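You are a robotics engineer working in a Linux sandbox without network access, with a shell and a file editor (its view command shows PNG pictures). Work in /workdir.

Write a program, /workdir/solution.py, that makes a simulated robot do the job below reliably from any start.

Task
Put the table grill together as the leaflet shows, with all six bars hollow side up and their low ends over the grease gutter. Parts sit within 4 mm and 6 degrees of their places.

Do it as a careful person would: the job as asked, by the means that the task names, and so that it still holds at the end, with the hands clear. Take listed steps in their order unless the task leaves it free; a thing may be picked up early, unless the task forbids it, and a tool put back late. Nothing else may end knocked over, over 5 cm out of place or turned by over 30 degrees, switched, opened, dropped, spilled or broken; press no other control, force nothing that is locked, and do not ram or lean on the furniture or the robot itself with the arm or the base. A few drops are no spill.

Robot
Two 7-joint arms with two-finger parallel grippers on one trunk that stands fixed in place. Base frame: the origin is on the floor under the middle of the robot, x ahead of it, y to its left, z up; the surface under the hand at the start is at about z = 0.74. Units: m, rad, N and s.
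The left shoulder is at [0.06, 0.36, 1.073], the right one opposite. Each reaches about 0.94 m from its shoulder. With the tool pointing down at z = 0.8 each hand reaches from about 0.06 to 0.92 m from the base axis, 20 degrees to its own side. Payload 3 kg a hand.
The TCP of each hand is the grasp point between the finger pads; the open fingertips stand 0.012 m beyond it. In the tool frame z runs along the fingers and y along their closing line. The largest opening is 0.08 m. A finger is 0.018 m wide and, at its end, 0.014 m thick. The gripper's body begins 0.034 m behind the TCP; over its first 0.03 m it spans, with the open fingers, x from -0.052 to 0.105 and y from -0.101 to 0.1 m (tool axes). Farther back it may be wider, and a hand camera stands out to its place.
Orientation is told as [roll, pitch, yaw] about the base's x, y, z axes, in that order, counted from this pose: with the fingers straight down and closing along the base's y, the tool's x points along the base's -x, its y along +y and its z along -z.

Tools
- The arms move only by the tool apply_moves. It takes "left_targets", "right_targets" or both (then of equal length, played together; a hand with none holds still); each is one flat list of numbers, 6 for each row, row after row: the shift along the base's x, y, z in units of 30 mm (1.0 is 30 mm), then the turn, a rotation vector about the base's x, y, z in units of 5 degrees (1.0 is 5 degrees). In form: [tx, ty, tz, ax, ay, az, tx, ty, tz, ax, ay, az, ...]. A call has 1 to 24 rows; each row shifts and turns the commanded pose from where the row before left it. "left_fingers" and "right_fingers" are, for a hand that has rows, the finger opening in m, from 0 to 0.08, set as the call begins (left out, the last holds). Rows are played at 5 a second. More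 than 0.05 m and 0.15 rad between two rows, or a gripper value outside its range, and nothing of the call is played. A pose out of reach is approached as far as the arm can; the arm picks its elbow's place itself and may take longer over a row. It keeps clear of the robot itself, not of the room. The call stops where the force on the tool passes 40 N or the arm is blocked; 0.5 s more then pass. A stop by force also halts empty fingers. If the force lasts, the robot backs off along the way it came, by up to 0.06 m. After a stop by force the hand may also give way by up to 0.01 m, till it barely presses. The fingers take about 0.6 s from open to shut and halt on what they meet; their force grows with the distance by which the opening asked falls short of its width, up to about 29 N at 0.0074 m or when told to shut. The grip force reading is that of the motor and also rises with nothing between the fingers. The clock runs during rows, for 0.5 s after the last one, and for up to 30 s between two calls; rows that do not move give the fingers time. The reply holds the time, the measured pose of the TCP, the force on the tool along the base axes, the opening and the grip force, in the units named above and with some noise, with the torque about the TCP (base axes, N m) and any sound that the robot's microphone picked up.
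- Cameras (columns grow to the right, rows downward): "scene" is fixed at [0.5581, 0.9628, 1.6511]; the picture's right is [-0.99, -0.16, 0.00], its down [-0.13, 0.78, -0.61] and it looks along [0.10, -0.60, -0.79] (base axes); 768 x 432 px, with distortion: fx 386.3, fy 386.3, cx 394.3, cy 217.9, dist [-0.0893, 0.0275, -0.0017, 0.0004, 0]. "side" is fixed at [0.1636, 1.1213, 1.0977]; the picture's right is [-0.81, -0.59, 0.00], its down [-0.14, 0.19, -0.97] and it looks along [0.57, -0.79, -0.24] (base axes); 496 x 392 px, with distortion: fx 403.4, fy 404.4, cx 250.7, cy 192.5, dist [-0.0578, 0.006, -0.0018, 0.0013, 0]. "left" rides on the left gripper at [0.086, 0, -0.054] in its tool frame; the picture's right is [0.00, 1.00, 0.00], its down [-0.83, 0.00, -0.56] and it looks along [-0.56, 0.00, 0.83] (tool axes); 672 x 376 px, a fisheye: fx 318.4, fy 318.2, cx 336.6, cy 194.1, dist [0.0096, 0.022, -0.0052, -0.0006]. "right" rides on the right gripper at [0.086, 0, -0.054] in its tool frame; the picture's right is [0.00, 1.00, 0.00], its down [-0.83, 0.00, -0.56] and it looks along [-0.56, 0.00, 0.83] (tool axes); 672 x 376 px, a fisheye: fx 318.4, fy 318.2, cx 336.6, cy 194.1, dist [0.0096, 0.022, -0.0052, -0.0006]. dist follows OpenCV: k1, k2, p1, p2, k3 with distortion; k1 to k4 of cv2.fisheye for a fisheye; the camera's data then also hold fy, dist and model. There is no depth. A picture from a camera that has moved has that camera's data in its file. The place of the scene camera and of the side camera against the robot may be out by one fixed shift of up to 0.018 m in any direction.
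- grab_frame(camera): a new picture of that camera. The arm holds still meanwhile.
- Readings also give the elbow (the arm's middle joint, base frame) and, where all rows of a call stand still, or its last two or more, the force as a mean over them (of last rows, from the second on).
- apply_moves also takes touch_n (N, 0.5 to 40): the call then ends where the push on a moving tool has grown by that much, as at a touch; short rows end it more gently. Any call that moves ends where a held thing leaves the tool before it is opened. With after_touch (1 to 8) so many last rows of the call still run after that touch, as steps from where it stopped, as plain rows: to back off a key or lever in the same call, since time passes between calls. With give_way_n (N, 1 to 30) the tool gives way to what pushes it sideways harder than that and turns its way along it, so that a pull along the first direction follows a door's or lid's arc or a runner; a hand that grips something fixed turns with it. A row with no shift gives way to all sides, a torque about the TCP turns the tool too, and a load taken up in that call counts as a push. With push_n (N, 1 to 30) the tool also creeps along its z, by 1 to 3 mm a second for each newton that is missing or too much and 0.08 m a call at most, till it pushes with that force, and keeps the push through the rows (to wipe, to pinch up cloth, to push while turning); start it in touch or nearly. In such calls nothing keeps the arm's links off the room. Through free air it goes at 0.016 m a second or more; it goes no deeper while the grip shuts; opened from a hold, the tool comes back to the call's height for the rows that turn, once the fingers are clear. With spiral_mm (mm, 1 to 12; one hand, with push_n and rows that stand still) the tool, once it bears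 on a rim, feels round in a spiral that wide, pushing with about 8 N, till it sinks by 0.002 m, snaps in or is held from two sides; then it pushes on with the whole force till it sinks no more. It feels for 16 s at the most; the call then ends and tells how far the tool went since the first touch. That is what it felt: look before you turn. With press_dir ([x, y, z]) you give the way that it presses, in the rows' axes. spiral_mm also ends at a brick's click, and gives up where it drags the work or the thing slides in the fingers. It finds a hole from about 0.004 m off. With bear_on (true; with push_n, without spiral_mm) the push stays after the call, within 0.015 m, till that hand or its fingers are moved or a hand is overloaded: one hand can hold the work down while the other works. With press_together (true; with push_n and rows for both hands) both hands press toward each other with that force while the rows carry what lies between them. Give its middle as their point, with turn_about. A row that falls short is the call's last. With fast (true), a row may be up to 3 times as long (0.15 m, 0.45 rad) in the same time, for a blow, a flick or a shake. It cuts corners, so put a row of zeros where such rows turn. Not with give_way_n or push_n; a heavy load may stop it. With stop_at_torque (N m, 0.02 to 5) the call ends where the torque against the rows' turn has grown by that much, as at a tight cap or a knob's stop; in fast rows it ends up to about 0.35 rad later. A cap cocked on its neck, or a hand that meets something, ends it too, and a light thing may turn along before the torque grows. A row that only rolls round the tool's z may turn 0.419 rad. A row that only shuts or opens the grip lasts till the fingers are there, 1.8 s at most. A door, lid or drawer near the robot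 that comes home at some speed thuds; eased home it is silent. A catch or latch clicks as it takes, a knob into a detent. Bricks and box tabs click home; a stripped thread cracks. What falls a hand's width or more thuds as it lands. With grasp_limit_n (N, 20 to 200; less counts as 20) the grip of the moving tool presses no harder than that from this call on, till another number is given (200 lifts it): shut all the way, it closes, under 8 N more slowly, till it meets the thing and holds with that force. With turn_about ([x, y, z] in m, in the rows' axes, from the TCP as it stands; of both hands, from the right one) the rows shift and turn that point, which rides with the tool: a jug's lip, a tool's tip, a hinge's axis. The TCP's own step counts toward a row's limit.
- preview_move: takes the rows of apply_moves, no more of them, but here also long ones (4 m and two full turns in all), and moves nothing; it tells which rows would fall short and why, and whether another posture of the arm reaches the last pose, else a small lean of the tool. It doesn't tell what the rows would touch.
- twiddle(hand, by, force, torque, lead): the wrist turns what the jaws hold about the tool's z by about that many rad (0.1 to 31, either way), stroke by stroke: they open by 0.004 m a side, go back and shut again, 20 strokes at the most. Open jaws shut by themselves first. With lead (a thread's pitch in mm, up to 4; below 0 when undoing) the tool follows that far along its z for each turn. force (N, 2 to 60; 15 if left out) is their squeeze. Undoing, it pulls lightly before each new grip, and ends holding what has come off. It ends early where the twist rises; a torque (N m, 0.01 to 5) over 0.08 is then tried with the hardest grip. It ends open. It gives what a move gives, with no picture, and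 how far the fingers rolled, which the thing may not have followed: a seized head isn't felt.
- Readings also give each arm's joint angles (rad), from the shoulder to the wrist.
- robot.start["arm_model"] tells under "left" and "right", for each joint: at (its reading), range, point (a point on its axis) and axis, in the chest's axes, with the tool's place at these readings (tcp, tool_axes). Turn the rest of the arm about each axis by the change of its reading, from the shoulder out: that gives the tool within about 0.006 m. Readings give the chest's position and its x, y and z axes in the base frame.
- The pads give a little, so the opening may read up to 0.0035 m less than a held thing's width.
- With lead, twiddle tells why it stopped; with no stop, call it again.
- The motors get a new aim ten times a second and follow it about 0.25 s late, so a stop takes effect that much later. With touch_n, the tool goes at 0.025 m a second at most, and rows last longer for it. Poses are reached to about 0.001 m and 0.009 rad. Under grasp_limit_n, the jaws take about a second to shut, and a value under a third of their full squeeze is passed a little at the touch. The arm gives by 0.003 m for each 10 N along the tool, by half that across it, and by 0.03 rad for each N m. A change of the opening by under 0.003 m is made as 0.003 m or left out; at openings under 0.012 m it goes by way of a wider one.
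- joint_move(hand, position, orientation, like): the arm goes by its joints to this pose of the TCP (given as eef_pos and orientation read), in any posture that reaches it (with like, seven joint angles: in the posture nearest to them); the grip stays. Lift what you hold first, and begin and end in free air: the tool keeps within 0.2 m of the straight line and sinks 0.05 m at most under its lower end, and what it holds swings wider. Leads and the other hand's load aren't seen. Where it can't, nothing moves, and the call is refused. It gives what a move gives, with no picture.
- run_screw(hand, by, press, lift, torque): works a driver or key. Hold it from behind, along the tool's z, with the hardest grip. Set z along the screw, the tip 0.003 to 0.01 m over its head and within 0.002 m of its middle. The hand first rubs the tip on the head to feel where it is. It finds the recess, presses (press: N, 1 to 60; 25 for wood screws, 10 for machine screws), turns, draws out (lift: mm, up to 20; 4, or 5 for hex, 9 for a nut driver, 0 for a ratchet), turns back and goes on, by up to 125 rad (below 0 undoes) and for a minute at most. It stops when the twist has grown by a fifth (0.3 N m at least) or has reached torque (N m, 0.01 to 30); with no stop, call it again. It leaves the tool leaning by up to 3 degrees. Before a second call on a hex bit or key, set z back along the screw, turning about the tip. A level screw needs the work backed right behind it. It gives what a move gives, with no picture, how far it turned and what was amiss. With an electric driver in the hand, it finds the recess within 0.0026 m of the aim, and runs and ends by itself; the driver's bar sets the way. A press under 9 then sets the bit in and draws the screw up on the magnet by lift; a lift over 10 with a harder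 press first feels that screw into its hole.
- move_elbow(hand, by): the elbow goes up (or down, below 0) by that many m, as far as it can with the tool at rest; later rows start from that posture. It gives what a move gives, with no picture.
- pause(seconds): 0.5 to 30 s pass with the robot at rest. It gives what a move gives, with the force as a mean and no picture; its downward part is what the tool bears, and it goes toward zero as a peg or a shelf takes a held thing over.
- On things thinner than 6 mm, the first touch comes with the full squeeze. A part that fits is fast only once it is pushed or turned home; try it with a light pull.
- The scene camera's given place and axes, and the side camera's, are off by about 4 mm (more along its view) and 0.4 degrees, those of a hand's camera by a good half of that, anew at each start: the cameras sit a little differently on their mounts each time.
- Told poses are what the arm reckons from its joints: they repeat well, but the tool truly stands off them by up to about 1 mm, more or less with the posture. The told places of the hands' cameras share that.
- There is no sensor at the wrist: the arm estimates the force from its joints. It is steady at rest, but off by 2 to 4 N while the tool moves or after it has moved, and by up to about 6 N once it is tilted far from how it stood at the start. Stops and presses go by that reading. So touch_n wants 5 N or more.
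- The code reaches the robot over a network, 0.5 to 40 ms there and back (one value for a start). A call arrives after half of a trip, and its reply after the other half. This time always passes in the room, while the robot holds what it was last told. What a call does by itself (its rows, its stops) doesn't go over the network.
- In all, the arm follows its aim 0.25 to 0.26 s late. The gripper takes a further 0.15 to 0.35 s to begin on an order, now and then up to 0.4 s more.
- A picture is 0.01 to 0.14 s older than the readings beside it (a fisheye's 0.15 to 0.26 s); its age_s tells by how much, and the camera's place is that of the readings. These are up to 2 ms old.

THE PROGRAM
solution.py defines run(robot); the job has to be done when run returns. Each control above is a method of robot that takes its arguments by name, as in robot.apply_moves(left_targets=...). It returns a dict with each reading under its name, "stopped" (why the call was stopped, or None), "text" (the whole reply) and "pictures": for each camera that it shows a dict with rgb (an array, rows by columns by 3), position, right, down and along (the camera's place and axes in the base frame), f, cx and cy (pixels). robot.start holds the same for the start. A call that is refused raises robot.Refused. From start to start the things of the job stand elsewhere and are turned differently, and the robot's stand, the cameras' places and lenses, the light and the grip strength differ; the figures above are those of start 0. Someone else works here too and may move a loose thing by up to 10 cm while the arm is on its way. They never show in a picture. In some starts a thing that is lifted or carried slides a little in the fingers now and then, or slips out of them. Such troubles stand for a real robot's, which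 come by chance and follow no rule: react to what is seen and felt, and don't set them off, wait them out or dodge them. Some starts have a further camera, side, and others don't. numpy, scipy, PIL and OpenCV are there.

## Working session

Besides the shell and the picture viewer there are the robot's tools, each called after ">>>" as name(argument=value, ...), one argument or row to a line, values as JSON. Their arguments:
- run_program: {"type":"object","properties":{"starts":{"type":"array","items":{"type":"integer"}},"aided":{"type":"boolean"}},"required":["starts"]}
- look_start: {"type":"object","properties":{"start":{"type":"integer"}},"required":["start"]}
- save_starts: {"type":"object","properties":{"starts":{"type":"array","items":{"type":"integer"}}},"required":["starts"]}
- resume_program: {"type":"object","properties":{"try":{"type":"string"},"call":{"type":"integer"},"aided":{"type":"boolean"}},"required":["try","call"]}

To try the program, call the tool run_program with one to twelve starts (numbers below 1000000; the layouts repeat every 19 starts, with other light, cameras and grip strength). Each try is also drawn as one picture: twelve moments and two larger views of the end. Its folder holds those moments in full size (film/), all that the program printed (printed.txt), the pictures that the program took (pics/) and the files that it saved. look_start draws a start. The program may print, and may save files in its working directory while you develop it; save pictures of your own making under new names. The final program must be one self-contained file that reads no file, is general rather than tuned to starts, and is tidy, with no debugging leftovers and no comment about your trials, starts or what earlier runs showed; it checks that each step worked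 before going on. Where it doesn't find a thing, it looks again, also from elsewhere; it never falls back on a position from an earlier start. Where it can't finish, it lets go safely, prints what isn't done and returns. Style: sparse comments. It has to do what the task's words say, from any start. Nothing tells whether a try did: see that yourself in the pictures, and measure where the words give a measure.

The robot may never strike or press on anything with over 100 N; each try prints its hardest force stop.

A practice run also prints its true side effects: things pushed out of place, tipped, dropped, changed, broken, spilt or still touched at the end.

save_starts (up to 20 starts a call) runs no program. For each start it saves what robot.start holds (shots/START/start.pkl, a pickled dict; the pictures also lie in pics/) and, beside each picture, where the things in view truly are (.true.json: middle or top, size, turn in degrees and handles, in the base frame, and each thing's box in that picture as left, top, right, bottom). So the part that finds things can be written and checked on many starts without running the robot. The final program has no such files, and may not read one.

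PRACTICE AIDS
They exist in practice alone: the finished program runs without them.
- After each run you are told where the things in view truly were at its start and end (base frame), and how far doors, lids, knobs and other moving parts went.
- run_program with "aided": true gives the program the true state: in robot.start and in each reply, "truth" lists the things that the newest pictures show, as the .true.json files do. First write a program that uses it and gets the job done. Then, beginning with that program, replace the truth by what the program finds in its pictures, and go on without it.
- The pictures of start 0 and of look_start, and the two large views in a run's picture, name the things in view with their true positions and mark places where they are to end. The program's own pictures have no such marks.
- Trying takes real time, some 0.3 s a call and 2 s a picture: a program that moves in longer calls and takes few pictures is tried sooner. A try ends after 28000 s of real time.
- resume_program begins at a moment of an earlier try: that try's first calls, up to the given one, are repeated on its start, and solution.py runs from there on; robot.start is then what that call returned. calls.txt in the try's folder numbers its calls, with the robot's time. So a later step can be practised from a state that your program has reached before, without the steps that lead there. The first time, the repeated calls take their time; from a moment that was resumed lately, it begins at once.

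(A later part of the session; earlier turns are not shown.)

View /workdir/dev/m1.png

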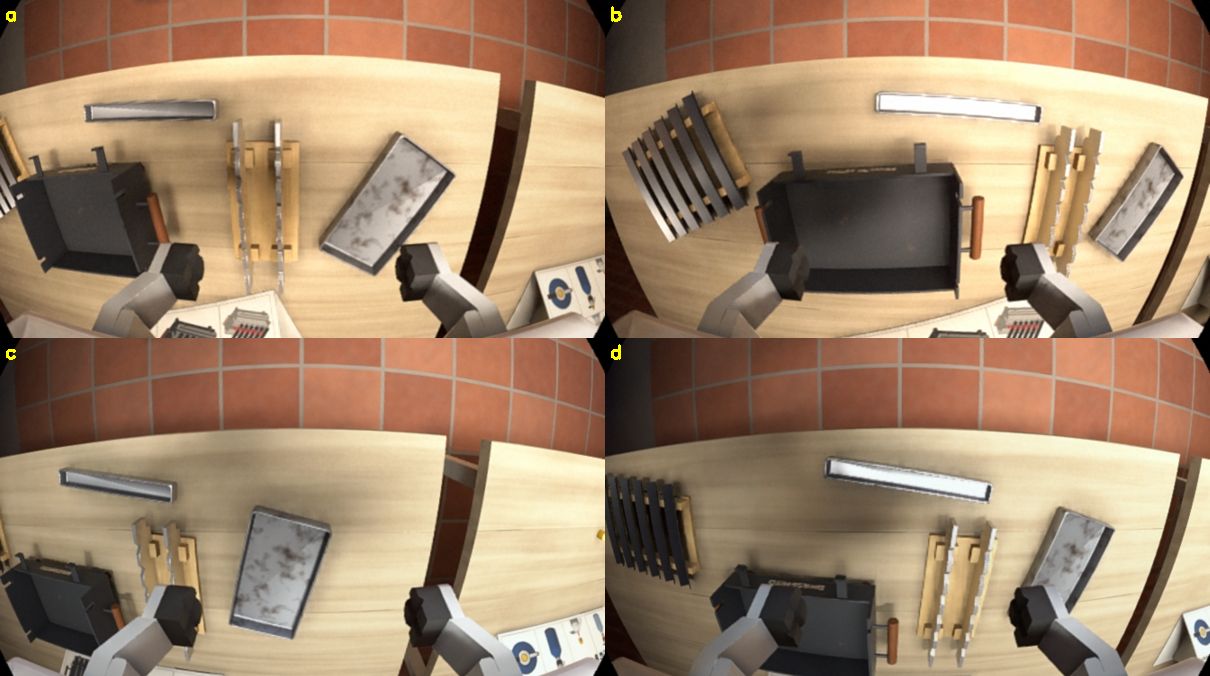

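```bash
cd /workdir && wc -l src/* && cat src/a_base.py src/b_shapes.py src/c_parts.py
```

```text
   59 src/a_base.py
   89 src/b_shapes.py
  126 src/c_parts.py
  266 src/d_vision.py
  125 src/e_arm.py
  181 src/f_scene.py
  224 src/g_plan.py
  120 src/h_lookout.py
  231 src/i_job.py
 1421 total
import contextlib
import functools
import itertools

import cv2
import numpy as np
from scipy.ndimage import gaussian_filter1d, grey_dilation
from scipy.optimize import linear_sum_assignment
from scipy.spatial.transform import Rotation

MM = 0.001
DEG = np.pi / 180
TABLE_Z = 0.74
UP = np.array([0.0, 0.0, 1.0])
DOWNWARD = np.diag([-1.0, 1.0, -1.0, 1.0])


def shift(x=0.0, y=0.0, z=0.0):
    T = np.eye(4)
    T[:3, 3] = x, y, z
    return T


def turn(x=0.0, y=0.0, z=0.0):
    T = np.eye(4)
    T[:3, :3] = Rotation.from_rotvec([x, y, z]).as_matrix()
    return T


def from_vector(v):
    return shift(*v[:3]) @ turn(*v[3:])


def to_vector(T):
    return np.r_[T[:3, 3], Rotation.from_matrix(T[:3, :3]).as_rotvec()]


def inv(T):
    return np.linalg.inv(T)


def carry(T, points):
    if T.ndim > 2:
        return points @ T[..., :3, :3].swapaxes(-1, -2) + T[..., None, :3, 3]
    return np.asarray(points) @ T[:3, :3].T + T[:3, 3]


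def yaw_of(T):
    return np.arctan2(T[1, 0], T[0, 0])


def wrap(angle):
    return (angle + np.pi) % (2 * np.pi) - np.pi


def unit(v):
    return v / np.maximum(np.linalg.norm(v, axis=-1, keepdims=True), 1e-12)


def box_cloud(half, spacing):
    """Points on a box's surface."""
    axes = [np.linspace(-h, h, int(np.ceil(2 * h / spacing)) + 1) for h in half]
    grid = np.stack(np.meshgrid(*axes), -1).reshape(-1, 3)
    return grid[(np.abs(grid) > half - 1e-9).any(1)]


class Shape:
    """Solid boxes, and samples of edges: point, direction, both faces' normals, and whether the picture gets
    brighter (1) or darker (-1) outwards, on the shape's outline and within it."""

    def __init__(self, boxes, edges=()):
        self.boxes, self.edges = boxes, np.reshape(edges, (-1, 14))
        self.frames = np.array([inv(frame) for frame, _ in boxes])
        self.halves = np.array([half for _, half in boxes])
        self.points, self.tangents, self.n1, self.n2, self.shades = np.split(self.edges, [3, 6, 9, 12], axis=1)

    def cloud(self):
        return np.vstack([carry(frame, box_cloud(half, 3.5 * MM)) for frame, half in self.boxes])

    def in_boxes(self, points):
        return carry(self.frames, points)

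    def contains(self, points):
        return (np.abs(self.in_boxes(points)) < self.halves[:, None]).all(2).any(0)

    def cuts(self, eye, points, near=0.0, far=1.0, margin=0.0):
        """Which rays from the eye meet the shape between these fractions of the way to the points."""
        start = self.in_boxes(eye[None])
        ray = self.in_boxes(points) - start
        ray[np.abs(ray) < 1e-12] = 1e-12
        half = self.halves[:, None] + margin
        a, b = (-half - start) / ray, (half - start) / ray
        return (np.maximum(np.minimum(a, b).max(2), near) < np.minimum(np.maximum(a, b).min(2), far)).any(0)


def joined(items):
    """One shape from (shape, pose) pairs."""
    edges = [np.c_[carry(T, s.points), np.hstack([v @ T[:3, :3].T for v in (s.tangents, s.n1, s.n2)]), s.shades]
             for s, T in items]
    return Shape([(T @ frame, half) for s, T in items for frame, half in s.boxes], np.vstack(edges))


class Sketch:
    """Builds a shape from measures in mm."""

    def __init__(self):
        self.boxes, self.lines = [], []

    def solid(self, lo, hi, frame=np.eye(4)):
        lo, hi = np.array(lo) * MM, np.array(hi) * MM
        self.boxes.append((frame @ shift(*(lo + hi) / 2), np.abs(hi - lo) / 2))

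    def prism(self, outline, axis, lo, hi):
        """Edges of an anticlockwise outline that is drawn out along an axis."""
        u, v, w = np.eye(3)[[i for i in range(3) if i != axis] + [axis]]
        corners = [a * u + b * v for a, b in outline]
        sides = [unit(b - a) for a, b in zip(corners, corners[1:] + corners[:1])]
        normals = [s @ v * u - s @ u * v for s in sides]
        for i, a in enumerate(corners):
            b = corners[(i + 1) % len(corners)]
            self.lines += [(a + lo * w, b + lo * w, normals[i], -w, 0), (a + hi * w, b + hi * w, normals[i], w, 0)]
            if sides[i] @ normals[i - 1] < -0.5:
                self.lines.append((a + lo * w, a + hi * w, normals[i - 1], normals[i], 0))

    def block(self, lo, hi):
        lo, hi = np.minimum(lo, hi), np.maximum(lo, hi)
        self.solid(lo, hi)
        self.prism([(lo[0], lo[1]), (hi[0], lo[1]), (hi[0], hi[1]), (lo[0], hi[1])], 2, lo[2], hi[2])

    def ring(self, length, width, z, level, inward, shade=0, corner=0.0):
        """The edges between a level face, which looks up (1) or down (-1), and four walls with rounded corners."""
        corners = np.array([(-length, -width, z), (length, -width, z), (length, width, z), (-length, width, z)])
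        for a, b in zip(corners, np.roll(corners, -1, 0)):
            along = unit(b - a)
            self.lines.append((a + corner * along, b - corner * along, level * UP, inward * np.cross(UP, along), shade))

    def shape(self, spacing=4.0, dark=False):
        rows = []
        for a, b, n1, n2, shade in self.lines:
            length = np.linalg.norm(b - a)
            count = int(np.clip(length / spacing, 2, 36)) if length > 4.5 else 0
            rows += [np.r_[(a + (b - a) * s / length) * MM, (b - a) / length, n1, n2, dark, shade]
                     for s in np.linspace(2.2, length - 2.2, count)]
        s = Shape(self.boxes, rows)
        probes = (s.n1 + s.n2, s.n1 - 0.3 * s.n2, s.n2 - 0.3 * s.n1)
        front, *sides = (s.contains(s.points + 0.4 * MM * probe) for probe in probes)
        return Shape(self.boxes, s.edges[~front & (sides[0] == sides[1])])
def brazier_shape(length=118.0, width=83.0, wall=4.0, foot=21.0, floor=24.0, front=62.0, rear=80.0, top=98.0,
                  slot_y=60.0, slot=4.0, front_seat=74.0, rear_seat=82.0, hook_x=75.0, hook_w=7.0,
                  hook_z=58.0, hook_y=119.0, lip=67.0):
    """x along the rails, y from the hooks to the rear wall, z up from the table."""
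    s = Sketch()
    inner = length - wall
    s.solid((-length, -width, foot), (length, width, floor))
    s.block((-inner, -width, foot), (inner, wall - width, front))
    s.block((-inner, width - wall, foot), (inner, width, rear))
    steps = [(-width, top), (-slot_y - slot, front_seat), (-slot_y + slot, top),
             (slot_y - slot, rear_seat), (slot_y + slot, top), (width, top)]
    spans = [(a, b, z) for (a, z), (b, _) in zip(steps, steps[1:])]
    outline = [(-width, foot), (width, foot)] + [p for a, b, z in spans[::-1] for p in ((b, z), (a, z))]
    s.ring(inner, width - wall, floor, 1, 1)
    for side in (-1, 1):
        lo, hi = sorted((side * inner, side * length))
        s.prism(outline, 0, lo, hi)
        for a, b, z in spans:
            s.solid((lo, a, foot), (hi, b, z))
        x = side * hook_x
        s.block((x - hook_w, 3 - hook_y, hook_z - 4), (x + hook_w, -width, hook_z))
        s.block((x - hook_w, -hook_y, hook_z - 4), (x + hook_w, 3 - hook_y, lip))
        s.solid((side * 138, -45, 52), (side * 154, 45, 68))
        for y in (-62, 62):
            s.solid((side * 90, y - 8, 0), (side * 106, y + 8, foot))
    return s.shape(dark=True)


def tray_shape(length, width, height, corner, wall=2.2, floor=5.5):
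    """The floor is given as high as the rounding at the walls' foot makes it look."""
    s = Sketch()
    s.solid((-length, -width, 0), (length, width, floor))
    for side in (-1, 1):
        s.solid((-length, side * width, 0), (length, side * (width - wall), height))
        s.solid((side * length, -width, 0), (side * (length - wall), width, height))
    s.ring(length, width, 0, -1, -1, 0, corner)
    s.ring(length, width, height, 1, -1, 0, corner)
    s.ring(length - wall, width - wall, height, 1, 1, -1, corner - wall)
    s.ring(length - 4.1, width - 4.1, floor, 1, 1, 1, corner - 4.1)
    return s.shape(1.6)


def rail_shape(length=128.0, half=3.0, top=42.0, depth=9.0, ear=12.0, body=113.0, foot=109.0):
    s = Sketch()
    notches = [p for x in np.arange(90, -91, -36) for p in ((x + depth, top), (x, top - depth), (x - depth, top))]
    end = [(foot, 0), (body, 7), (body, ear), (length, ear), (length, top)]
    s.prism(end + notches + [(-x, z) for x, z in end[::-1]], 1, -half, half)
    s.solid((-foot, -half, 0), (foot, half, ear))
    s.solid((-length, -half, ear), (length, half, top - depth))
    for x in np.arange(-108, 109, 36):
        s.solid((x - 9, -half, top - depth), (x + 9, half, top))
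    return s.shape(3.0)


def bar_shape(length=95.0, edge=12.0, rim=3.3):
    """x along the bar, z up from the keel of the V."""
    s = Sketch()
    s.prism([(0, 0), (edge, edge), (edge, edge + rim), (0, rim), (-edge, edge + rim), (-edge, edge)], 0, -length, length)
    leg, sheet = edge * 2 ** 0.5, rim / 2 ** 0.5
    s.solid((-length, 0, 0), (length, leg, sheet), turn(x=45 * DEG))
    s.solid((-length, 0, 0), (length, sheet, leg), turn(x=45 * DEG))
    for side in (-1, 1):
        s.solid((-length, side * (edge - 0.3), edge), (length, side * edge, edge + rim))
    return s.shape(2.5, dark=True)


def rail_stand_shape():
    s = Sketch()
    s.block((-95, -50, 0), (95, 50, 10))
    for x, y, side in itertools.product((-75, 75), (-25, 25), (-1, 1)):
        s.block((x - 12, y + side * 3.5, 10), (x + 12, y + side * 15.5, 24))
    return s.shape()


def bar_stand_shape():
    s = Sketch()
    s.solid((-70, -120, 0), (70, 120, 8))
    for x in (-60, 60):
        s.solid((x - 6, -120, 8), (x + 6, 120, 20))
        for y in range(-120, 121, 40):
            s.solid((x - 6, max(y - 12, -120), 20), (x + 6, min(y + 12, 120), 28))
    return Shape(s.boxes)


def hand_shape(opening):
    s = Sketch()
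    gap = opening / 2 / MM
    for side in (-1, 1):
        s.solid((-9, side * gap, -6), (9, side * (gap + 14), 11))
        s.solid((-9, side * (gap + 8), -14), (9, side * (gap + 19), -6))
        s.solid((-10, side * (gap + 12), -24), (10, side * (gap + 24), -14))
        s.solid((-11, side * (gap + 4), -34), (11, side * (gap + 27), -24))
    s.solid((-28, -101, -130), (28, 101, -34))
    return Shape(s.boxes)


def fingertip_edges(opening):
    """Points and directions, in the tool frame, of the fingertips' edges that the hand's camera sees."""
    lines = [((9, 2, 8.85), (9, 7.7, 8.85)), ((9, 9.2, -4.7), (9, 9.2, 7.3)), ((9, 14.1, -4.7), (9, 14.1, 7.3)),
             ((9, 3, -6.2), (9, 7.7, -6.2)), ((-8.4, 2, -6.2), (-8.4, 7.2, -6.2)), ((-6.4, 8.2, -6.2), (7, 8.2, -6.2))]
    one = np.array(lines) * MM + (0, opening / 2, 0)
    ends = np.vstack([one, one * (1, -1, 1)])
    points = np.linspace(ends[:, 0], ends[:, 1], 8, axis=1).reshape(-1, 3)
    return points, np.repeat(unit(ends[:, 1] - ends[:, 0]), 8, axis=0)


BRAZIER = brazier_shape()
PAN = tray_shape(101.7, 54.7, 26.9, 6.0)
GUTTER = tray_shape(109.7, 13.7, 18.8, 4.1)
RAIL = rail_shape()
BAR = bar_shape()
RAIL_STAND = rail_stand_shape()
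BAR_STAND = bar_stand_shape()
RAIL_SEATS = [shift(0, y, 0.010) for y in (-0.025, 0.025)]
BAR_SEATS = [shift(0, y, 0.021) for y in np.linspace(-0.1, 0.1, 6)]
RAIL_SET = joined([(RAIL_STAND, np.eye(4))] + [(RAIL, seat) for seat in RAIL_SEATS])
BAR_SET = joined([(BAR_STAND, np.eye(4))] + [(BAR, seat) for seat in BAR_SEATS])

# The places in the brazier's frame, as the leaflet shows them.
PAN_PLACE = shift(0, 0, 0.024)
RAIL_PLACES = [shift(0, 0.060, 0.070), shift(0, -0.060, 0.062)]
GUTTER_PLACE = shift(0, -0.0995, 0.058)
BAR_PLACES = [shift(x, -0.012, 0.0984) @ turn(x=np.arctan2(8, 120)) @ turn(z=90 * DEG)
              for x in np.linspace(-0.09, 0.09, 6)]
```

```bash
cd /workdir && cat src/d_vision.py
```

```text
class View:
    """A hand camera's picture. The mount is that camera's pose in the tool frame."""

    def __init__(self, picture, tool, opening, mount):
        self.focal = np.array([picture["f"], picture.get("fy", picture["f"])])
        self.centre = np.array([picture["cx"], picture["cy"]])
        self.dist = np.array(picture["dist"], float)
        self.tool, self.opening, self.mount = tool, opening, mount
        self.hand, self.load = hand_shape(opening), []
        self.image = cv2.GaussianBlur(np.asarray(picture["rgb"], np.float32), (0, 0), 0.5)

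    @property
    def pose(self):
        return self.tool @ self.mount

    @property
    def eye(self):
        return self.pose[:3, 3]

    def project(self, points):
        c = carry(inv(self.pose), points)
        r = np.maximum(np.hypot(c[..., 0], c[..., 1]), 1e-9)
        angle = np.arctan2(r, c[..., 2])
        a2, k = np.minimum(angle, 1.4) ** 2, self.dist
        bent = angle * (1 + a2 * (k[0] + a2 * (k[1] + a2 * (k[2] + a2 * k[3]))))
        return c[..., :2] * (bent / r)[..., None] * self.focal + self.centre

    def inside(self, pixels, border=5):
        size = np.array(self.image.shape[1::-1])
        within = ((pixels > border) & (pixels < size - 1 - border)).all(-1)
        return within & (np.linalg.norm((pixels - self.centre) / self.focal, axis=-1) < 1.05)

    def sees(self, points, blockers=()):
        seen = self.inside(self.project(points))
        for shape, pose, margin in [(self.hand, self.tool, 1.5 * MM)] + [(s, T, 0.0) for s, T in [*blockers, *self.load]]:
            back = inv(pose)
            seen[seen] = ~shape.cuts(carry(back, self.eye), carry(back, points[seen]), far=0.985, margin=margin)
        return seen

    def sample(self, pixels):
        if pixels.size == 0:
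            return np.zeros(pixels.shape[:-1] + (3,), np.float32)
        return cv2.remap(self.image, pixels.astype(np.float32), None, cv2.INTER_LINEAR,
                         borderMode=cv2.BORDER_REPLICATE)


class Profiles:
    """A picture's contrast across expected edges. Offsets count in pixels, or in grains where those look larger."""

    STEP = 0.5

    def __init__(self, view, points, tangents, outward, radius, grain=0.0):
        self.points, self.pixels = points, view.project(points)
        slopes = np.stack([view.project(points + 1e-5 * e) - self.pixels for e in np.eye(3)], 2) / 1e-5
        along = unit(np.einsum("nij,nj->ni", slopes, tangents))
        across = along[:, ::-1] * (1, -1)
        gain = np.einsum("ni,nij->nj", across, slopes)
        sign = np.where((gain * outward).sum(1) < 0, -1, 1)[:, None]
        scale = np.maximum(grain * np.linalg.norm(gain, axis=1, keepdims=True), 1.0)
        self.across, self.gain = across * sign * scale, gain * sign / scale
        self.offsets = np.arange(-radius - 2, radius + 2.1, self.STEP)
        line = self.pixels[:, None] + self.offsets[:, None] * self.across[:, None]
        profile = sum(view.sample(line + d * along[:, None]) for d in (-1.5, 0, 1.5)) / 3
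        self.slope = gaussian_filter1d(profile, 1.0, axis=1, order=1, mode="nearest") / self.STEP
        self.strength = np.linalg.norm(self.slope, axis=2)
        level = gaussian_filter1d(np.linalg.norm(profile, axis=2), 3.0, axis=1, mode="nearest")
        self.contrast = self.strength / (level + 40) * view.inside(line, 2)
        self.peak = np.zeros(self.strength.shape, bool)
        self.peak[:, 1:-1] = (self.strength[:, 1:-1] > self.strength[:, :-2]) & (np.diff(self.strength)[:, 1:] <= 0)
        self.weight = np.ones(len(points))

    def motion(self, frame):
        """The edges' shift for each component of a small move of the points, in that frame."""
        gain = self.gain @ frame[:3, :3]
        return np.c_[gain, np.cross(carry(inv(frame), self.points), gain)]

    def nearest(self, radius):
        """Offset and quality (0 to 1) of the best edge near each sample."""
        s = self.strength
        quality = np.clip((self.contrast - 0.015) / 0.06, 0, 1) * (self.peak & (np.abs(self.offsets) <= radius))
        merit = quality * (1 + 2 * np.minimum(self.contrast, 0.3)) * (1 - 0.6 * np.abs(self.offsets) / radius)
        rows, best = np.arange(len(s)), np.clip(merit.argmax(1), 1, s.shape[1] - 2)
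        a, b, c = s[rows, best - 1], s[rows, best], s[rows, best + 1]
        fine = np.clip(0.5 * (a - c) / np.minimum(a - 2 * b + c, -1e-6), -0.5, 0.5)
        return self.offsets[best] + fine * self.STEP, quality[rows, best]


class Edges(Profiles):
    """The profiles of those edges of a shape that a view shows."""

    GRAIN = 0.6 * MM

    def __init__(self, view, shape, pose, radius, blockers=()):
        eye = carry(inv(pose), view.eye)
        sight = unit(shape.points - eye)
        facing1, facing2 = -(sight * shape.n1).sum(1), -(sight * shape.n2).sum(1)
        contour = np.minimum(facing1, facing2) < 0.03
        lifted = shape.points + 0.3 * MM * (shape.n1 + shape.n2)
        keep = (np.maximum(facing1, facing2) > 0.03) & (np.abs((sight * shape.tangents).sum(1)) < 0.95)
        keep[keep] = view.sees(carry(pose, lifted[keep]), blockers)
        keep[keep] = ~shape.cuts(eye, lifted[keep])
        outward, R = shape.n2 + np.where(contour, 1, -1)[:, None] * shape.n1, pose[:3, :3].T
        super().__init__(view, carry(pose, shape.points[keep]), shape.tangents[keep] @ R, outward[keep] @ R, radius,
                         self.GRAIN)
        self.outline = contour[keep] & ~shape.cuts(eye, lifted[keep], 1.0, 9.0)
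        shade = np.where(self.outline, *shape.shades[keep].T)
        self.weight = np.where(self.outline | (shade != 0), 1.0, np.where(contour[keep], 0.5, 0.3))
        self.contrast *= np.where(shade[:, None] * self.slope.sum(2) < 0, 0.35, 1.0)

    def matches(self):
        found, quality = self.nearest(2.0)
        return np.minimum(2 * quality, 1) * (np.abs(found) < 1.5)


def best_move(profiles, motion, spread):
    """The small move, of about that spread, that lays the most expected edges on edges of the pictures."""
    contrast = np.vstack([p.contrast * p.peak for p in profiles])
    merit = 2 * np.clip((contrast - 0.012) / 0.04, 0, 1) * (1 + np.minimum(contrast, 0.3))
    merit *= np.concatenate([p.weight for p in profiles])[:, None]
    merit[:, [0, -1]] = 0
    every = slice(None, None, 1 + len(merit) // 700)
    merit, motion = merit[every].astype(np.float32), (motion[every] / Profiles.STEP).astype(np.float32)
    rows, middle = np.arange(len(merit)), merit.shape[1] // 2
    random = np.random.default_rng(0)
    sweeps = (np.linspace(-4, 4, 81)[:, None, None] * np.eye(6)).reshape(-1, 6)
    seeds = np.zeros((1, 6))
    for scale, blur in ((1.2, 4.0), (0.35, 2.6), (0.15, 1.8), (0.06, 1.6)):
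        bell = -0.5 * (np.arange(-10, 11)[None] / blur) ** 2
        table = np.exp(grey_dilation(np.log(merit + 1e-6), structure=bell))
        for moves in (np.repeat(seeds, 2400 // len(seeds), 0) + scale * random.normal(size=(2400, 6)), None):
            moves = np.vstack([seeds, seeds[0] + sweeps if moves is None else moves])
            columns = np.clip(((moves * spread).astype(np.float32) @ motion.T + middle + 0.5).astype(int), 0, 2 * middle)
            score = table[rows, columns].sum(1) - (moves ** 2).sum(1)
            seeds = moves[np.argsort(-score)[:24]]
    return seeds[0] * spread


def solve(profiles, motion, radius, spread, offset):
    """A robust step towards the nearest edges, held back by the spread round an earlier estimate."""
    found, quality = map(np.concatenate, zip(*[p.nearest(radius) for p in profiles]))
    quality = quality * np.concatenate([p.weight for p in profiles])
    step, prior = np.zeros(6), np.diag(spread ** -2.0)
    for _ in range(4):
        weight = quality / (1 + ((found - motion @ step) / (0.45 * radius)) ** 2) ** 2
        normal = motion.T @ (motion * weight[:, None]) + prior
        step = np.linalg.solve(normal, motion.T @ (weight * found) - prior @ offset)
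    return step, np.sqrt(np.diag(np.linalg.inv(normal)))


def spread(x=0.0, y=0.0, z=0.0, roll=0.0, pitch=0.0, yaw=0.0):
    """How far (mm, degrees) a pose may be off."""
    return np.maximum([x * MM, y * MM, z * MM, roll * DEG, pitch * DEG, yaw * DEG], 1e-5)


class Fit:
    """The pose near a guess at which a shape's edges lie best on those in the views. The support is the share of
    edges found; the merit adds that share among the edges that fix the shape lengthwise."""

    def __init__(self, shape, guess, views, doubt, blockers=(), reach=16, pivot=np.eye(4)):
        self.pose, self.error, self.support, self.merit, self.count = guess, doubt, 0.0, 0.0, 0
        for radius in (reach, 3.0, 2.5, 2.0, 2.0):
            edges = [Edges(view, shape, self.pose, radius, blockers) for view in views]
            motion = np.vstack([e.motion(self.pose @ pivot) for e in edges])
            if len(motion) < 12:
                return
            if radius == reach:
                step = best_move(edges, motion, doubt)
            else:
                step, self.error = solve(edges, motion, radius, doubt, to_vector(inv(guess @ pivot) @ self.pose @ pivot))
            self.pose = self.pose @ pivot @ from_vector(step) @ inv(pivot)
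        weights, matches = np.hstack([(e.weight, e.matches()) for e in edges])
        crossing = weights * np.abs(np.concatenate([unit(e.gain) for e in edges]) @ self.pose[:3, 0])
        self.count, self.support = weights.sum(), weights @ matches / weights.sum()
        self.merit = self.support + (crossing @ matches + 0.5) / (crossing.sum() + 1)


def calibrate(views):
    """Corrects a hand camera's mount from where the fingertips show."""
    mount, told, error = views[0].mount, views[0].mount.copy(), np.zeros(6)
    doubt = spread(2, 2, 3, 0.15, 0.15, 0.15)
    for radius in (24, 3.0, 2.0, 2.0, 1.5):
        profiles = []
        for view in views:
            points, tangents = fingertip_edges(view.opening)
            profiles.append(Profiles(view, carry(view.tool, points), tangents @ view.tool[:3, :3].T, UP, radius))
        motion = -np.vstack([p.motion(view.pose) for p, view in zip(profiles, views)])
        error += best_move(profiles, motion, doubt) if radius > 3 else solve(profiles, motion, radius, doubt, error)[0]
        mount[:] = told @ from_vector(error)


class Plan:
    """Maps of edge directions on level planes over the table, in which shapes are searched for."""

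    CELL = 0.003
    BINS = 12

    def __init__(self, views, low=(0.40, -0.60), high=(1.10, 0.95)):
        self.views, self.low = views, np.array(low)
        self.size = ((np.array(high) - low) / self.CELL).astype(int)
        self.maps = {}

    def level(self, z):
        if z not in self.maps:
            x, y = (self.low[i] + (np.arange(2 * self.size[i]) - 0.5) * self.CELL / 2 for i in (0, 1))
            grid = np.stack(np.broadcast_arrays(x[:, None], y[None], z), -1)
            total, seen = np.zeros((self.BINS, *self.size), np.float32), np.zeros(self.size, np.float32)
            for view in self.views:
                pixels = view.project(grid)
                flat = cv2.GaussianBlur(view.sample(pixels), (0, 0), 0.6)
                gx, gy = (cv2.Sobel(flat, cv2.CV_32F, *d) / 8 for d in ((0, 1), (1, 0)))
                xx, yy, xy = (cv2.blur((a * b).sum(2), (2, 2)) for a, b in ((gx, gx), (gy, gy), (gx, gy)))
                contrast = ((xx - yy) ** 2 + 4 * xy ** 2) ** 0.25 / (np.linalg.norm(flat, axis=2) + 40)
                merit, double = np.sqrt(np.clip((contrast - 0.015) / 0.1, 0, 1)), np.arctan2(2 * xy, xx - yy)
                coarse = grid[::8, ::8]
                shown = view.sees(coarse.reshape(-1, 3)).reshape(coarse.shape[:2])
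                trust = shown * (view.eye[2] - z) ** 2 / ((coarse - view.eye) ** 2).sum(2) ** 2
                trust = cv2.resize(cv2.erode(trust.astype(np.float32), None), tuple(self.size[::-1]))
                for k in range(self.BINS):
                    agree = np.clip((np.cos(double - 2 * np.pi * k / self.BINS) - 0.6) / 0.3, 0, 1)
                    total[k] += trust * cv2.dilate(merit * agree, np.ones((4, 4)))[1::2, 1::2]
                seen += trust
            self.maps[z] = np.pad(total / (seen + 0.1), ((0, 0), (70, 70), (70, 70)))
        return self.maps[z]

    def candidates(self, shape, rest, count, turns=np.pi, allowed=None):
        """Likely poses of a shape that lies in the rest pose, shifted and turned on the table."""
        points, tangents = carry(rest, shape.points), shape.tangents @ rest[:3, :3].T
        rising = np.maximum(shape.n1 @ rest[2, :3], shape.n2 @ rest[2, :3])
        top = (rising > 0.5) & (np.abs(tangents[:, 2]) < 0.3) & (points[:, 2] > (points[:, 2].max() + TABLE_Z) / 2)
        chosen = np.flatnonzero(top)
        chosen = chosen[np.linspace(0, len(chosen) - 1, min(len(chosen), 110)).astype(int)]
        maps = [self.level(round(float(z) / 0.004) * 0.004) for z in points[chosen, 2]]
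        normals = np.arctan2(tangents[chosen, 0], -tangents[chosen, 1])
        best, best_yaw = np.zeros(self.size, np.float32), np.zeros(self.size, np.float32)
        for yaw in np.arange(0, turns, 3 * DEG):
            cells = np.round(carry(turn(z=yaw), points[chosen])[:, :2] / self.CELL).astype(int) + 70
            bins = np.round((normals + yaw) / np.pi * self.BINS).astype(int) % self.BINS
            score = np.zeros(self.size, np.float32)
            for level, k, (i, j) in zip(maps, bins, cells):
                score += level[k, i:i + self.size[0], j:j + self.size[1]]
            best_yaw[score > best] = yaw
            np.maximum(best, score, out=best)
        poses = []
        peaks = np.argwhere((best == cv2.dilate(best, np.ones((7, 7)))) & (best > 0.25 * len(chosen)))
        for cell in peaks[np.argsort(-best[tuple(peaks.T)])][:300]:
            pose = shift(*(self.low + cell * self.CELL)) @ turn(z=float(best_yaw[tuple(cell)])) @ rest
            if len(poses) < count and (allowed is None or allowed(pose)):
                poses.append(pose)
        return poses


def table_front(views):
    """The table's front edge as (x at y = 0, slope), from the step in hue between floor and table."""
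    x, y = np.arange(0.36, 0.80, 0.002), np.linspace(-0.3, 0.7, 41)
    slopes = np.linspace(-0.2, 0.2, 41)
    score = np.zeros((len(slopes), len(x)))
    for view, (i, slope) in itertools.product(views, enumerate(slopes)):
        grid = np.stack(np.broadcast_arrays(x[:, None] + slope * y, y, TABLE_Z - 0.035), -1)
        pixels = view.project(grid)
        colour = view.sample(pixels) + 8
        step = gaussian_filter1d(np.log(colour[..., 1] / colour[..., 0]), 2.0, axis=0, order=1)
        score[i] += (np.clip(step, -0.03, 0.03) * view.inside(pixels, 12)).sum(1)
    i, j = np.unravel_index(score.argmax(), score.shape)
    return x[j], slopes[i]
```

```bash
cd /workdir && cat src/e_arm.py src/f_scene.py
```

```text
class Trouble(Exception):
    """A step did not work out, and can be tried again."""


class Stuck(Exception):
    """There is no way to go on."""


CAMERA = np.array([0.086, 0, -0.054])
SIGHT = np.array([-np.sin(27 * DEG), 0, np.cos(27 * DEG)])


class Arm:
    SPAN = 0.708
    TWIST = 150 * DEG
    CLEAR_Z = TABLE_Z + 0.18

    def __init__(self, robot, name):
        self.robot, self.name = robot, name
        self.side = 1 if name == "left" else -1
        self.shoulder = np.array(robot.start["chest position"]) + robot.start["arm_model"][name]["point"][1]
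        self.home = shift(0.42, self.side * 0.56, 1.06) @ DOWNWARD
        self.read(robot.start)
        self.aim = self.pose
        picture = robot.start["pictures"][name]
        axes = Rotation.from_matrix(np.array([picture["right"], picture["down"], picture["along"]]).T)
        self.mount = inv(self.pose) @ from_vector(np.r_[picture["position"], axes.as_rotvec()])

    def read(self, reply):
        self.pose = shift(*reply[self.name + "_eef_pos"])
        self.pose[:3, :3] = Rotation.from_euler("xyz", reply[self.name + "_orientation"]).as_matrix() @ DOWNWARD[:3, :3]
        self.opening = reply[self.name + "_gripper_width"]
        self.force = np.array(reply[self.name + "_contact_force"])

    def look(self):
        return View(self.robot.grab_frame(camera=self.name)["pictures"][self.name], self.pose, self.opening, self.mount)

    def slack(self, poses):
        """How much nearer than the arm's full stretch these tool poses are."""
        axis = poses[..., :3, 2]
        back = self.shoulder - poses[..., :3, 3] + 0.2069 * axis
        along = (back * axis).sum(-1)
        aside = np.linalg.norm(back - along[..., None] * axis, axis=-1)
        return self.SPAN - np.hypot(along, aside - 0.088)

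    def heading(self, poses):
        """The tool's yaw, unwound to the wrist's range, and its distance from that range's middle."""
        out = poses[..., :2, 3] - self.shoulder[:2]
        middle = np.arctan2(out[..., 1], out[..., 0]) - self.side * 45 * DEG
        twist = wrap(np.arctan2(-poses[..., 1, 0] - poses[..., 0, 1], poses[..., 1, 1] - poses[..., 0, 0]) - middle)
        return middle + twist, np.abs(twist)

    def reaches(self, pose, stretch=0.0):
        return self.slack(pose) > -stretch and self.heading(pose)[1] < self.TWIST + 20 * stretch

    def drawn_in(self, pose):
        """The pose, moved towards the shoulder as far as it takes to reach it."""
        inward = unit(self.shoulder[:2] - pose[:2, 3])
        while self.slack(pose) < -0.004:
            pose = shift(*0.004 * inward) @ pose
        return pose

    def between(self, a, b, step):
        ends = []
        for pose in (a, b):
            yaw = self.heading(pose)[0]
            ends.append(np.r_[pose[:3, 3], yaw, to_vector(turn(z=-yaw) @ pose @ DOWNWARD)[3:]])
        change = ends[1] - ends[0]
        count = int(max(np.linalg.norm(change[:3]) / step, np.linalg.norm(change[3:]) / min(3 * step, 0.12))) + 1
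        return [shift(*v[:3]) @ turn(z=v[3]) @ turn(*v[4:]) @ DOWNWARD for v in np.linspace(*ends, count + 1)[1:]]

    def play(self, poses, opening=None, touch=None):
        """Runs through the poses and comes to rest. Tells whether nothing stopped the arm."""
        rows, last = [], self.aim
        for pose in poses:
            move, spin = pose[:3, 3] - last[:3, 3], to_vector(pose @ inv(last))[3:]
            count = int(max(np.linalg.norm(move) / 0.048, np.linalg.norm(spin) / 0.14)) + 1
            rows += [np.r_[move / 0.03, spin / (5 * DEG)] / count] * count
            last = pose
        rows += [np.zeros(6)] * 2
        options = {} if touch is None else {"touch_n": touch}
        if opening is not None:
            options[self.name + "_fingers"] = float(opening)
        for i in range(0, len(rows), 24):
            reply = self.robot.apply_moves(**{self.name + "_targets": np.ravel(rows[i:i + 24]).tolist()}, **options)
            self.read(reply)
            if reply["stopped"]:
                self.aim = self.pose
                return False
        miss = to_vector(inv(last) @ self.pose)
        self.aim = last @ from_vector(miss * (0.3 if np.abs(miss[:3]).max() < 3 * MM else 1.0))
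        return True

    def slide(self, pose, opening=None, touch=None, step=0.01):
        return self.play(self.between(self.aim, pose, step), opening, touch)

    def follow(self, corners, step):
        return self.play(sum((self.between(a, b, step) for a, b in zip([self.aim] + corners, corners)), []))

    def fingers(self, opening):
        self.play([self.aim] * 2, opening)

    def travel(self, pose, opening=None):
        """Goes to a pose by way of the free air over the table's things."""
        corners = [self.aim] + [shift(z=max(self.CLEAR_Z - T[2, 3], 0)) @ T for T in (self.aim, pose)]
        path = self.between(*corners[:2], 0.02) + self.between(*corners[1:], 0.04)
        if not self.play([self.drawn_in(T) for T in path], opening):
            raise Trouble(f"the {self.name} arm was stopped on its way")
        if pose[2, 3] < self.CLEAR_Z and not self.feel_to(pose):
            raise Trouble(f"the {self.name} hand met something")

    def feel_to(self, pose, within=2 * MM):
        """A guarded straight move. One stop may be noise in the force reading, so it tries twice."""
        return any(self.slide(pose, touch=7.0) or np.linalg.norm((self.pose - pose)[:3, 3]) < within for _ in range(2))

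    def overlook(self, point, tool, opening=None, distance=0.28):
        """Takes a picture of a point from above, with about the yaw of a given tool pose."""
        for tilt in (15, 5, -5, -15):
            pose = turn(z=self.heading(tool)[0]) @ turn(y=tilt * DEG) @ DOWNWARD
            pose = shift(*point - carry(pose, CAMERA + distance * SIGHT)) @ pose
            pose[2, 3] = max(pose[2, 3], self.CLEAR_Z)
            if self.slack(pose) > -0.02:
                break
        self.travel(pose, opening)
        return self.look()
def hand_cloud(opening, slim=False):
    """Points on the hand's underside, in the tool frame. Slim fingers stand for ones that go into a narrow gap."""
    def patch(xs, ys, z):
        return [(x, y, z) for x in xs for y in ys]

    gap = opening / 2 / MM
    points = []
    for z, across in ((12, [7] if slim else [1, 7, 13]), (-12, [12 if slim else 19]), (-22, [18 if slim else 24])):
        points += patch((-8, 0, 8), [side * (gap + y) for y in across for side in (-1, 1)], z)
    points += patch(np.linspace(-24, 24, 7), np.linspace(-100, 100, 27), -34)
    points += patch((-32, 32), np.linspace(-104, 104, 14), -42) + patch((-24, 0, 24), (-106, 106), -44)
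    points += patch((-54,), np.linspace(-30, 30, 9), -50)
    points += patch(np.linspace(70, 110, 6), np.linspace(-20, 20, 6), -42)
    return np.array(points) * MM


class Relief:
    """The height of a set of shapes over the ground plane of their frame."""

    CELL = 0.002

    def __init__(self, items, ground=0.0):
        points = np.vstack([carry(pose, shape.cloud) for shape, pose in items])
        self.low = points[:, :2].min(0) - 4 * self.CELL
        cells = np.round((points[:, :2] - self.low) / self.CELL).astype(int)
        heights = np.full(cells.max(0) + 5, ground, np.float32)
        np.maximum.at(heights, tuple(cells.T), points[:, 2])
        self.heights = cv2.dilate(heights, np.ones((3, 3)))

    def depths(self, poses, cloud):
        points = carry(poses, cloud)
        cells = np.clip(((points[..., :2] - self.low) / self.CELL + 0.5).astype(int), 0, np.array(self.heights.shape) - 1)
        return self.heights[cells[..., 0], cells[..., 1]] - points[..., 2]

    def overlap(self, poses, cloud):
        """How far the cloud would have to rise from each pose to come clear."""
        return self.depths(poses, cloud).max(-1)


TIPS = DOWNWARD @ shift(z=-0.012)


class Kind:
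    """A sort of part: the ways to hold it, and its places in the brazier's frame."""

    def __init__(self, name, shape, places, play, walls, lever, tip, gap, width, drop, hover, ends=()):
        self.name, self.shape, self.places, self.play = name, shape, places, play
        self.gap, self.width, self.drop, self.hover = gap * MM, width * MM, drop * MM, hover * MM
        self.hand, self.slim_hand = hand_cloud(self.gap), hand_cloud(self.gap, slim=True)
        half, self.top = shape.points.max(0)[[0, 2]]
        self.rim = box_cloud((shape.points.max(0) + 3 * MM) * (1, 1, 0), 0.006) + self.top * UP
        own = Relief([(shape, np.eye(4))], -1.0)
        options = [(shift(x * MM, 0, tip * MM) @ turn(z=90 * DEG) @ TIPS, 3.0) for x in ends]
        for x, y, tilt in itertools.product(np.arange(-0.084, 0.085, 0.012), walls, range(-30, 31, 10)):
            grip = shift(x, y * MM, (tip + 0.1 * abs(tilt)) * MM) @ turn(y=tilt * DEG) @ TIPS
            if abs(x) < lever * MM and own.overlap(grip, self.hand[self.hand[:, 2] < -0.03]) < -3 * MM:
                end_unseen = half + x > 0.078
                options.append((grip, (1.25 * x / lever / MM) ** 2 + (tilt / 25) ** 2 + 1.0 * end_unseen))
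        self.grips, self.costs = map(np.array, zip(*options))


PAN_KIND = Kind("coal pan", PAN, [PAN_PLACE], spread(4, 4, 0.3, 0, 0, 2), (-53.5, 53.5),
                lever=62, tip=13, gap=12, width=2.9, drop=5, hover=50)
RAIL_KIND = Kind("rail", RAIL, RAIL_PLACES, spread(3, 0.7, 0.3, 0.5, 0, 0.3), (0,),
                 lever=38, tip=18, gap=18, width=6, drop=2, hover=42)
GUTTER_KIND = Kind("gutter", GUTTER, [GUTTER_PLACE], spread(4, 1.5, 0.3, 0, 0, 0.7), (-12.5, 12.5),
                   lever=86, tip=7, gap=11, width=2.9, drop=4, hover=25, ends=(-108.5, 108.5))
BAR_KIND = Kind("bar", BAR, BAR_PLACES, spread(4, 0.3, 0.3, 0, 0, 0.1), (0,),
                lever=74, tip=7.5, gap=27, width=23.5, drop=15, hover=25)
KINDS = [PAN_KIND, RAIL_KIND, GUTTER_KIND, BAR_KIND]
HALF_TURNS = np.array([np.eye(4), turn(z=np.pi)])


def facing(goal, pose):
    """The goal, turned round if that brings it nearer to the pose. Each part looks the same both ways."""
    return goal @ HALF_TURNS[int(goal[:3, 0] @ pose[:3, 0] < 0)]


def close(pose, goal, mm, degrees):
    miss = to_vector(inv(facing(goal, pose)) @ pose)
    return np.linalg.norm(miss[:3]) < mm * MM and np.linalg.norm(miss[3:]) < degrees * DEG


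def on_table(front, points):
    inside = points[:, 0] - front[0] - front[1] * points[:, 1]
    return inside.min() > -0.12 and inside.max() < 0.52


def search(plan, shape, rests, others, possible):
    """The best fit of a shape in one of its rest poses, clear of the other shapes; None if there is no good one."""
    taken = Relief(others, TABLE_Z) if others else None

    def allowed(pose):
        return possible(carry(pose, shape.points)) and not (taken and np.mean(taken.depths(pose, shape.points) > 0.01) > 0.15)

    fits = [Fit(shape, guess, plan.views, spread(4, 4, 0.5, 0, 0, 1.5), others)
            for rest in rests for guess in plan.candidates(shape, rest, 5, 2 * np.pi, allowed)]
    return max((fit for fit in fits if fit.support > 0.6 and fit.count > 40), key=lambda fit: fit.support, default=None)


class Thing:
    """Something that lies on the table, or in its seat on a carrier: a stand, the brazier or a hand."""

    def __init__(self, name, shape, seat, carrier=None, kind=None):
        self.name, self.shape, self.seat, self.carrier, self.kind = name, shape, seat, carrier, kind
        self.place, self.lost, self.askew, self.corrections, self.failed_grips = None, False, False, 0, []

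    @property
    def pose(self):
        return self.seat if self.carrier is None else self.carrier.pose @ self.seat

    @property
    def held(self):
        return isinstance(self.carrier, Arm)

    def sits(self, mm, degrees):
        return self.place is not None and close(self.seat, self.kind.places[self.place], mm, degrees)

    def put(self, pose, carrier=None):
        self.seat, self.carrier = pose if carrier is None else inv(carrier.pose) @ pose, carrier


class Berth:
    """Where a part is to go: a seat on the table or on a carrier, which may be one of its kind's places."""

    def __init__(self, seat, carrier=None, place=None):
        self.seat, self.carrier, self.place = seat, carrier, place

    pose = Thing.pose


class Scene:
    """What is known of the things on the table."""

    def __init__(self, front, brazier, bars, rails, pan, gutter):
        self.front = front
        self.brazier = Thing("brazier", BRAZIER, brazier)
        self.stands = [Thing("rail stand", RAIL_STAND, rails), Thing("bar stand", BAR_STAND, bars)]
        self.parts = [Thing("coal pan", PAN, pan, None, PAN_KIND)]
        self.parts += [Thing("rail", RAIL, seat, self.stands[0], RAIL_KIND) for seat in RAIL_SEATS]
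        self.parts += [Thing("gutter", GUTTER, gutter, None, GUTTER_KIND)]
        self.parts += [Thing("bar", BAR, seat, self.stands[1], BAR_KIND) for seat in BAR_SEATS]
        self.things = [self.brazier] + self.stands + self.parts

    def todo(self, kind=None):
        return [part for part in self.parts if part.place is None and kind in (None, part.kind)]

    def held(self):
        return [part for part in self.parts if part.held]

    def astray(self):
        """The placed parts that are off and can still be got at."""
        placed = [part for part in self.parts if part.place is not None]
        return [part for part in placed if part.kind is placed[-1].kind and part.corrections < 5
                and not part.sits(2.0 + 0.4 * part.corrections, 3)]

    def free_places(self, kind):
        return sorted(set(range(len(kind.places))) - {part.place for part in self.parts if part.kind is kind})

    def riders(self, carrier):
        return [part for part in self.parts if part.carrier is carrier]

    def whole(self, thing):
        """The shape of a thing with all that it carries."""
        return joined([(thing.shape, np.eye(4))] + [(part.shape, part.seat) for part in self.riders(thing)])

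    def blockers(self, *seen):
        return [(thing.shape, thing.pose) for thing in self.things if not (thing in seen or thing.lost or thing.held)]

    def neighbours(self, part):
        return sum(np.linalg.norm((other.pose - part.pose)[:3, 3]) < 0.045 for other in self.parts) - 1

    def loose(self):
        """The things that stay behind when the brazier is moved."""
        return self.stands + [part for part in self.parts if part.carrier in [None] + self.stands]

    def relief(self, things):
        return Relief([(thing.shape, thing.pose) for thing in things], TABLE_Z)

    def inside_edge(self, points):
        return (points[..., 0] - self.front[0] - self.front[1] * points[..., 1]).min(-1)
```

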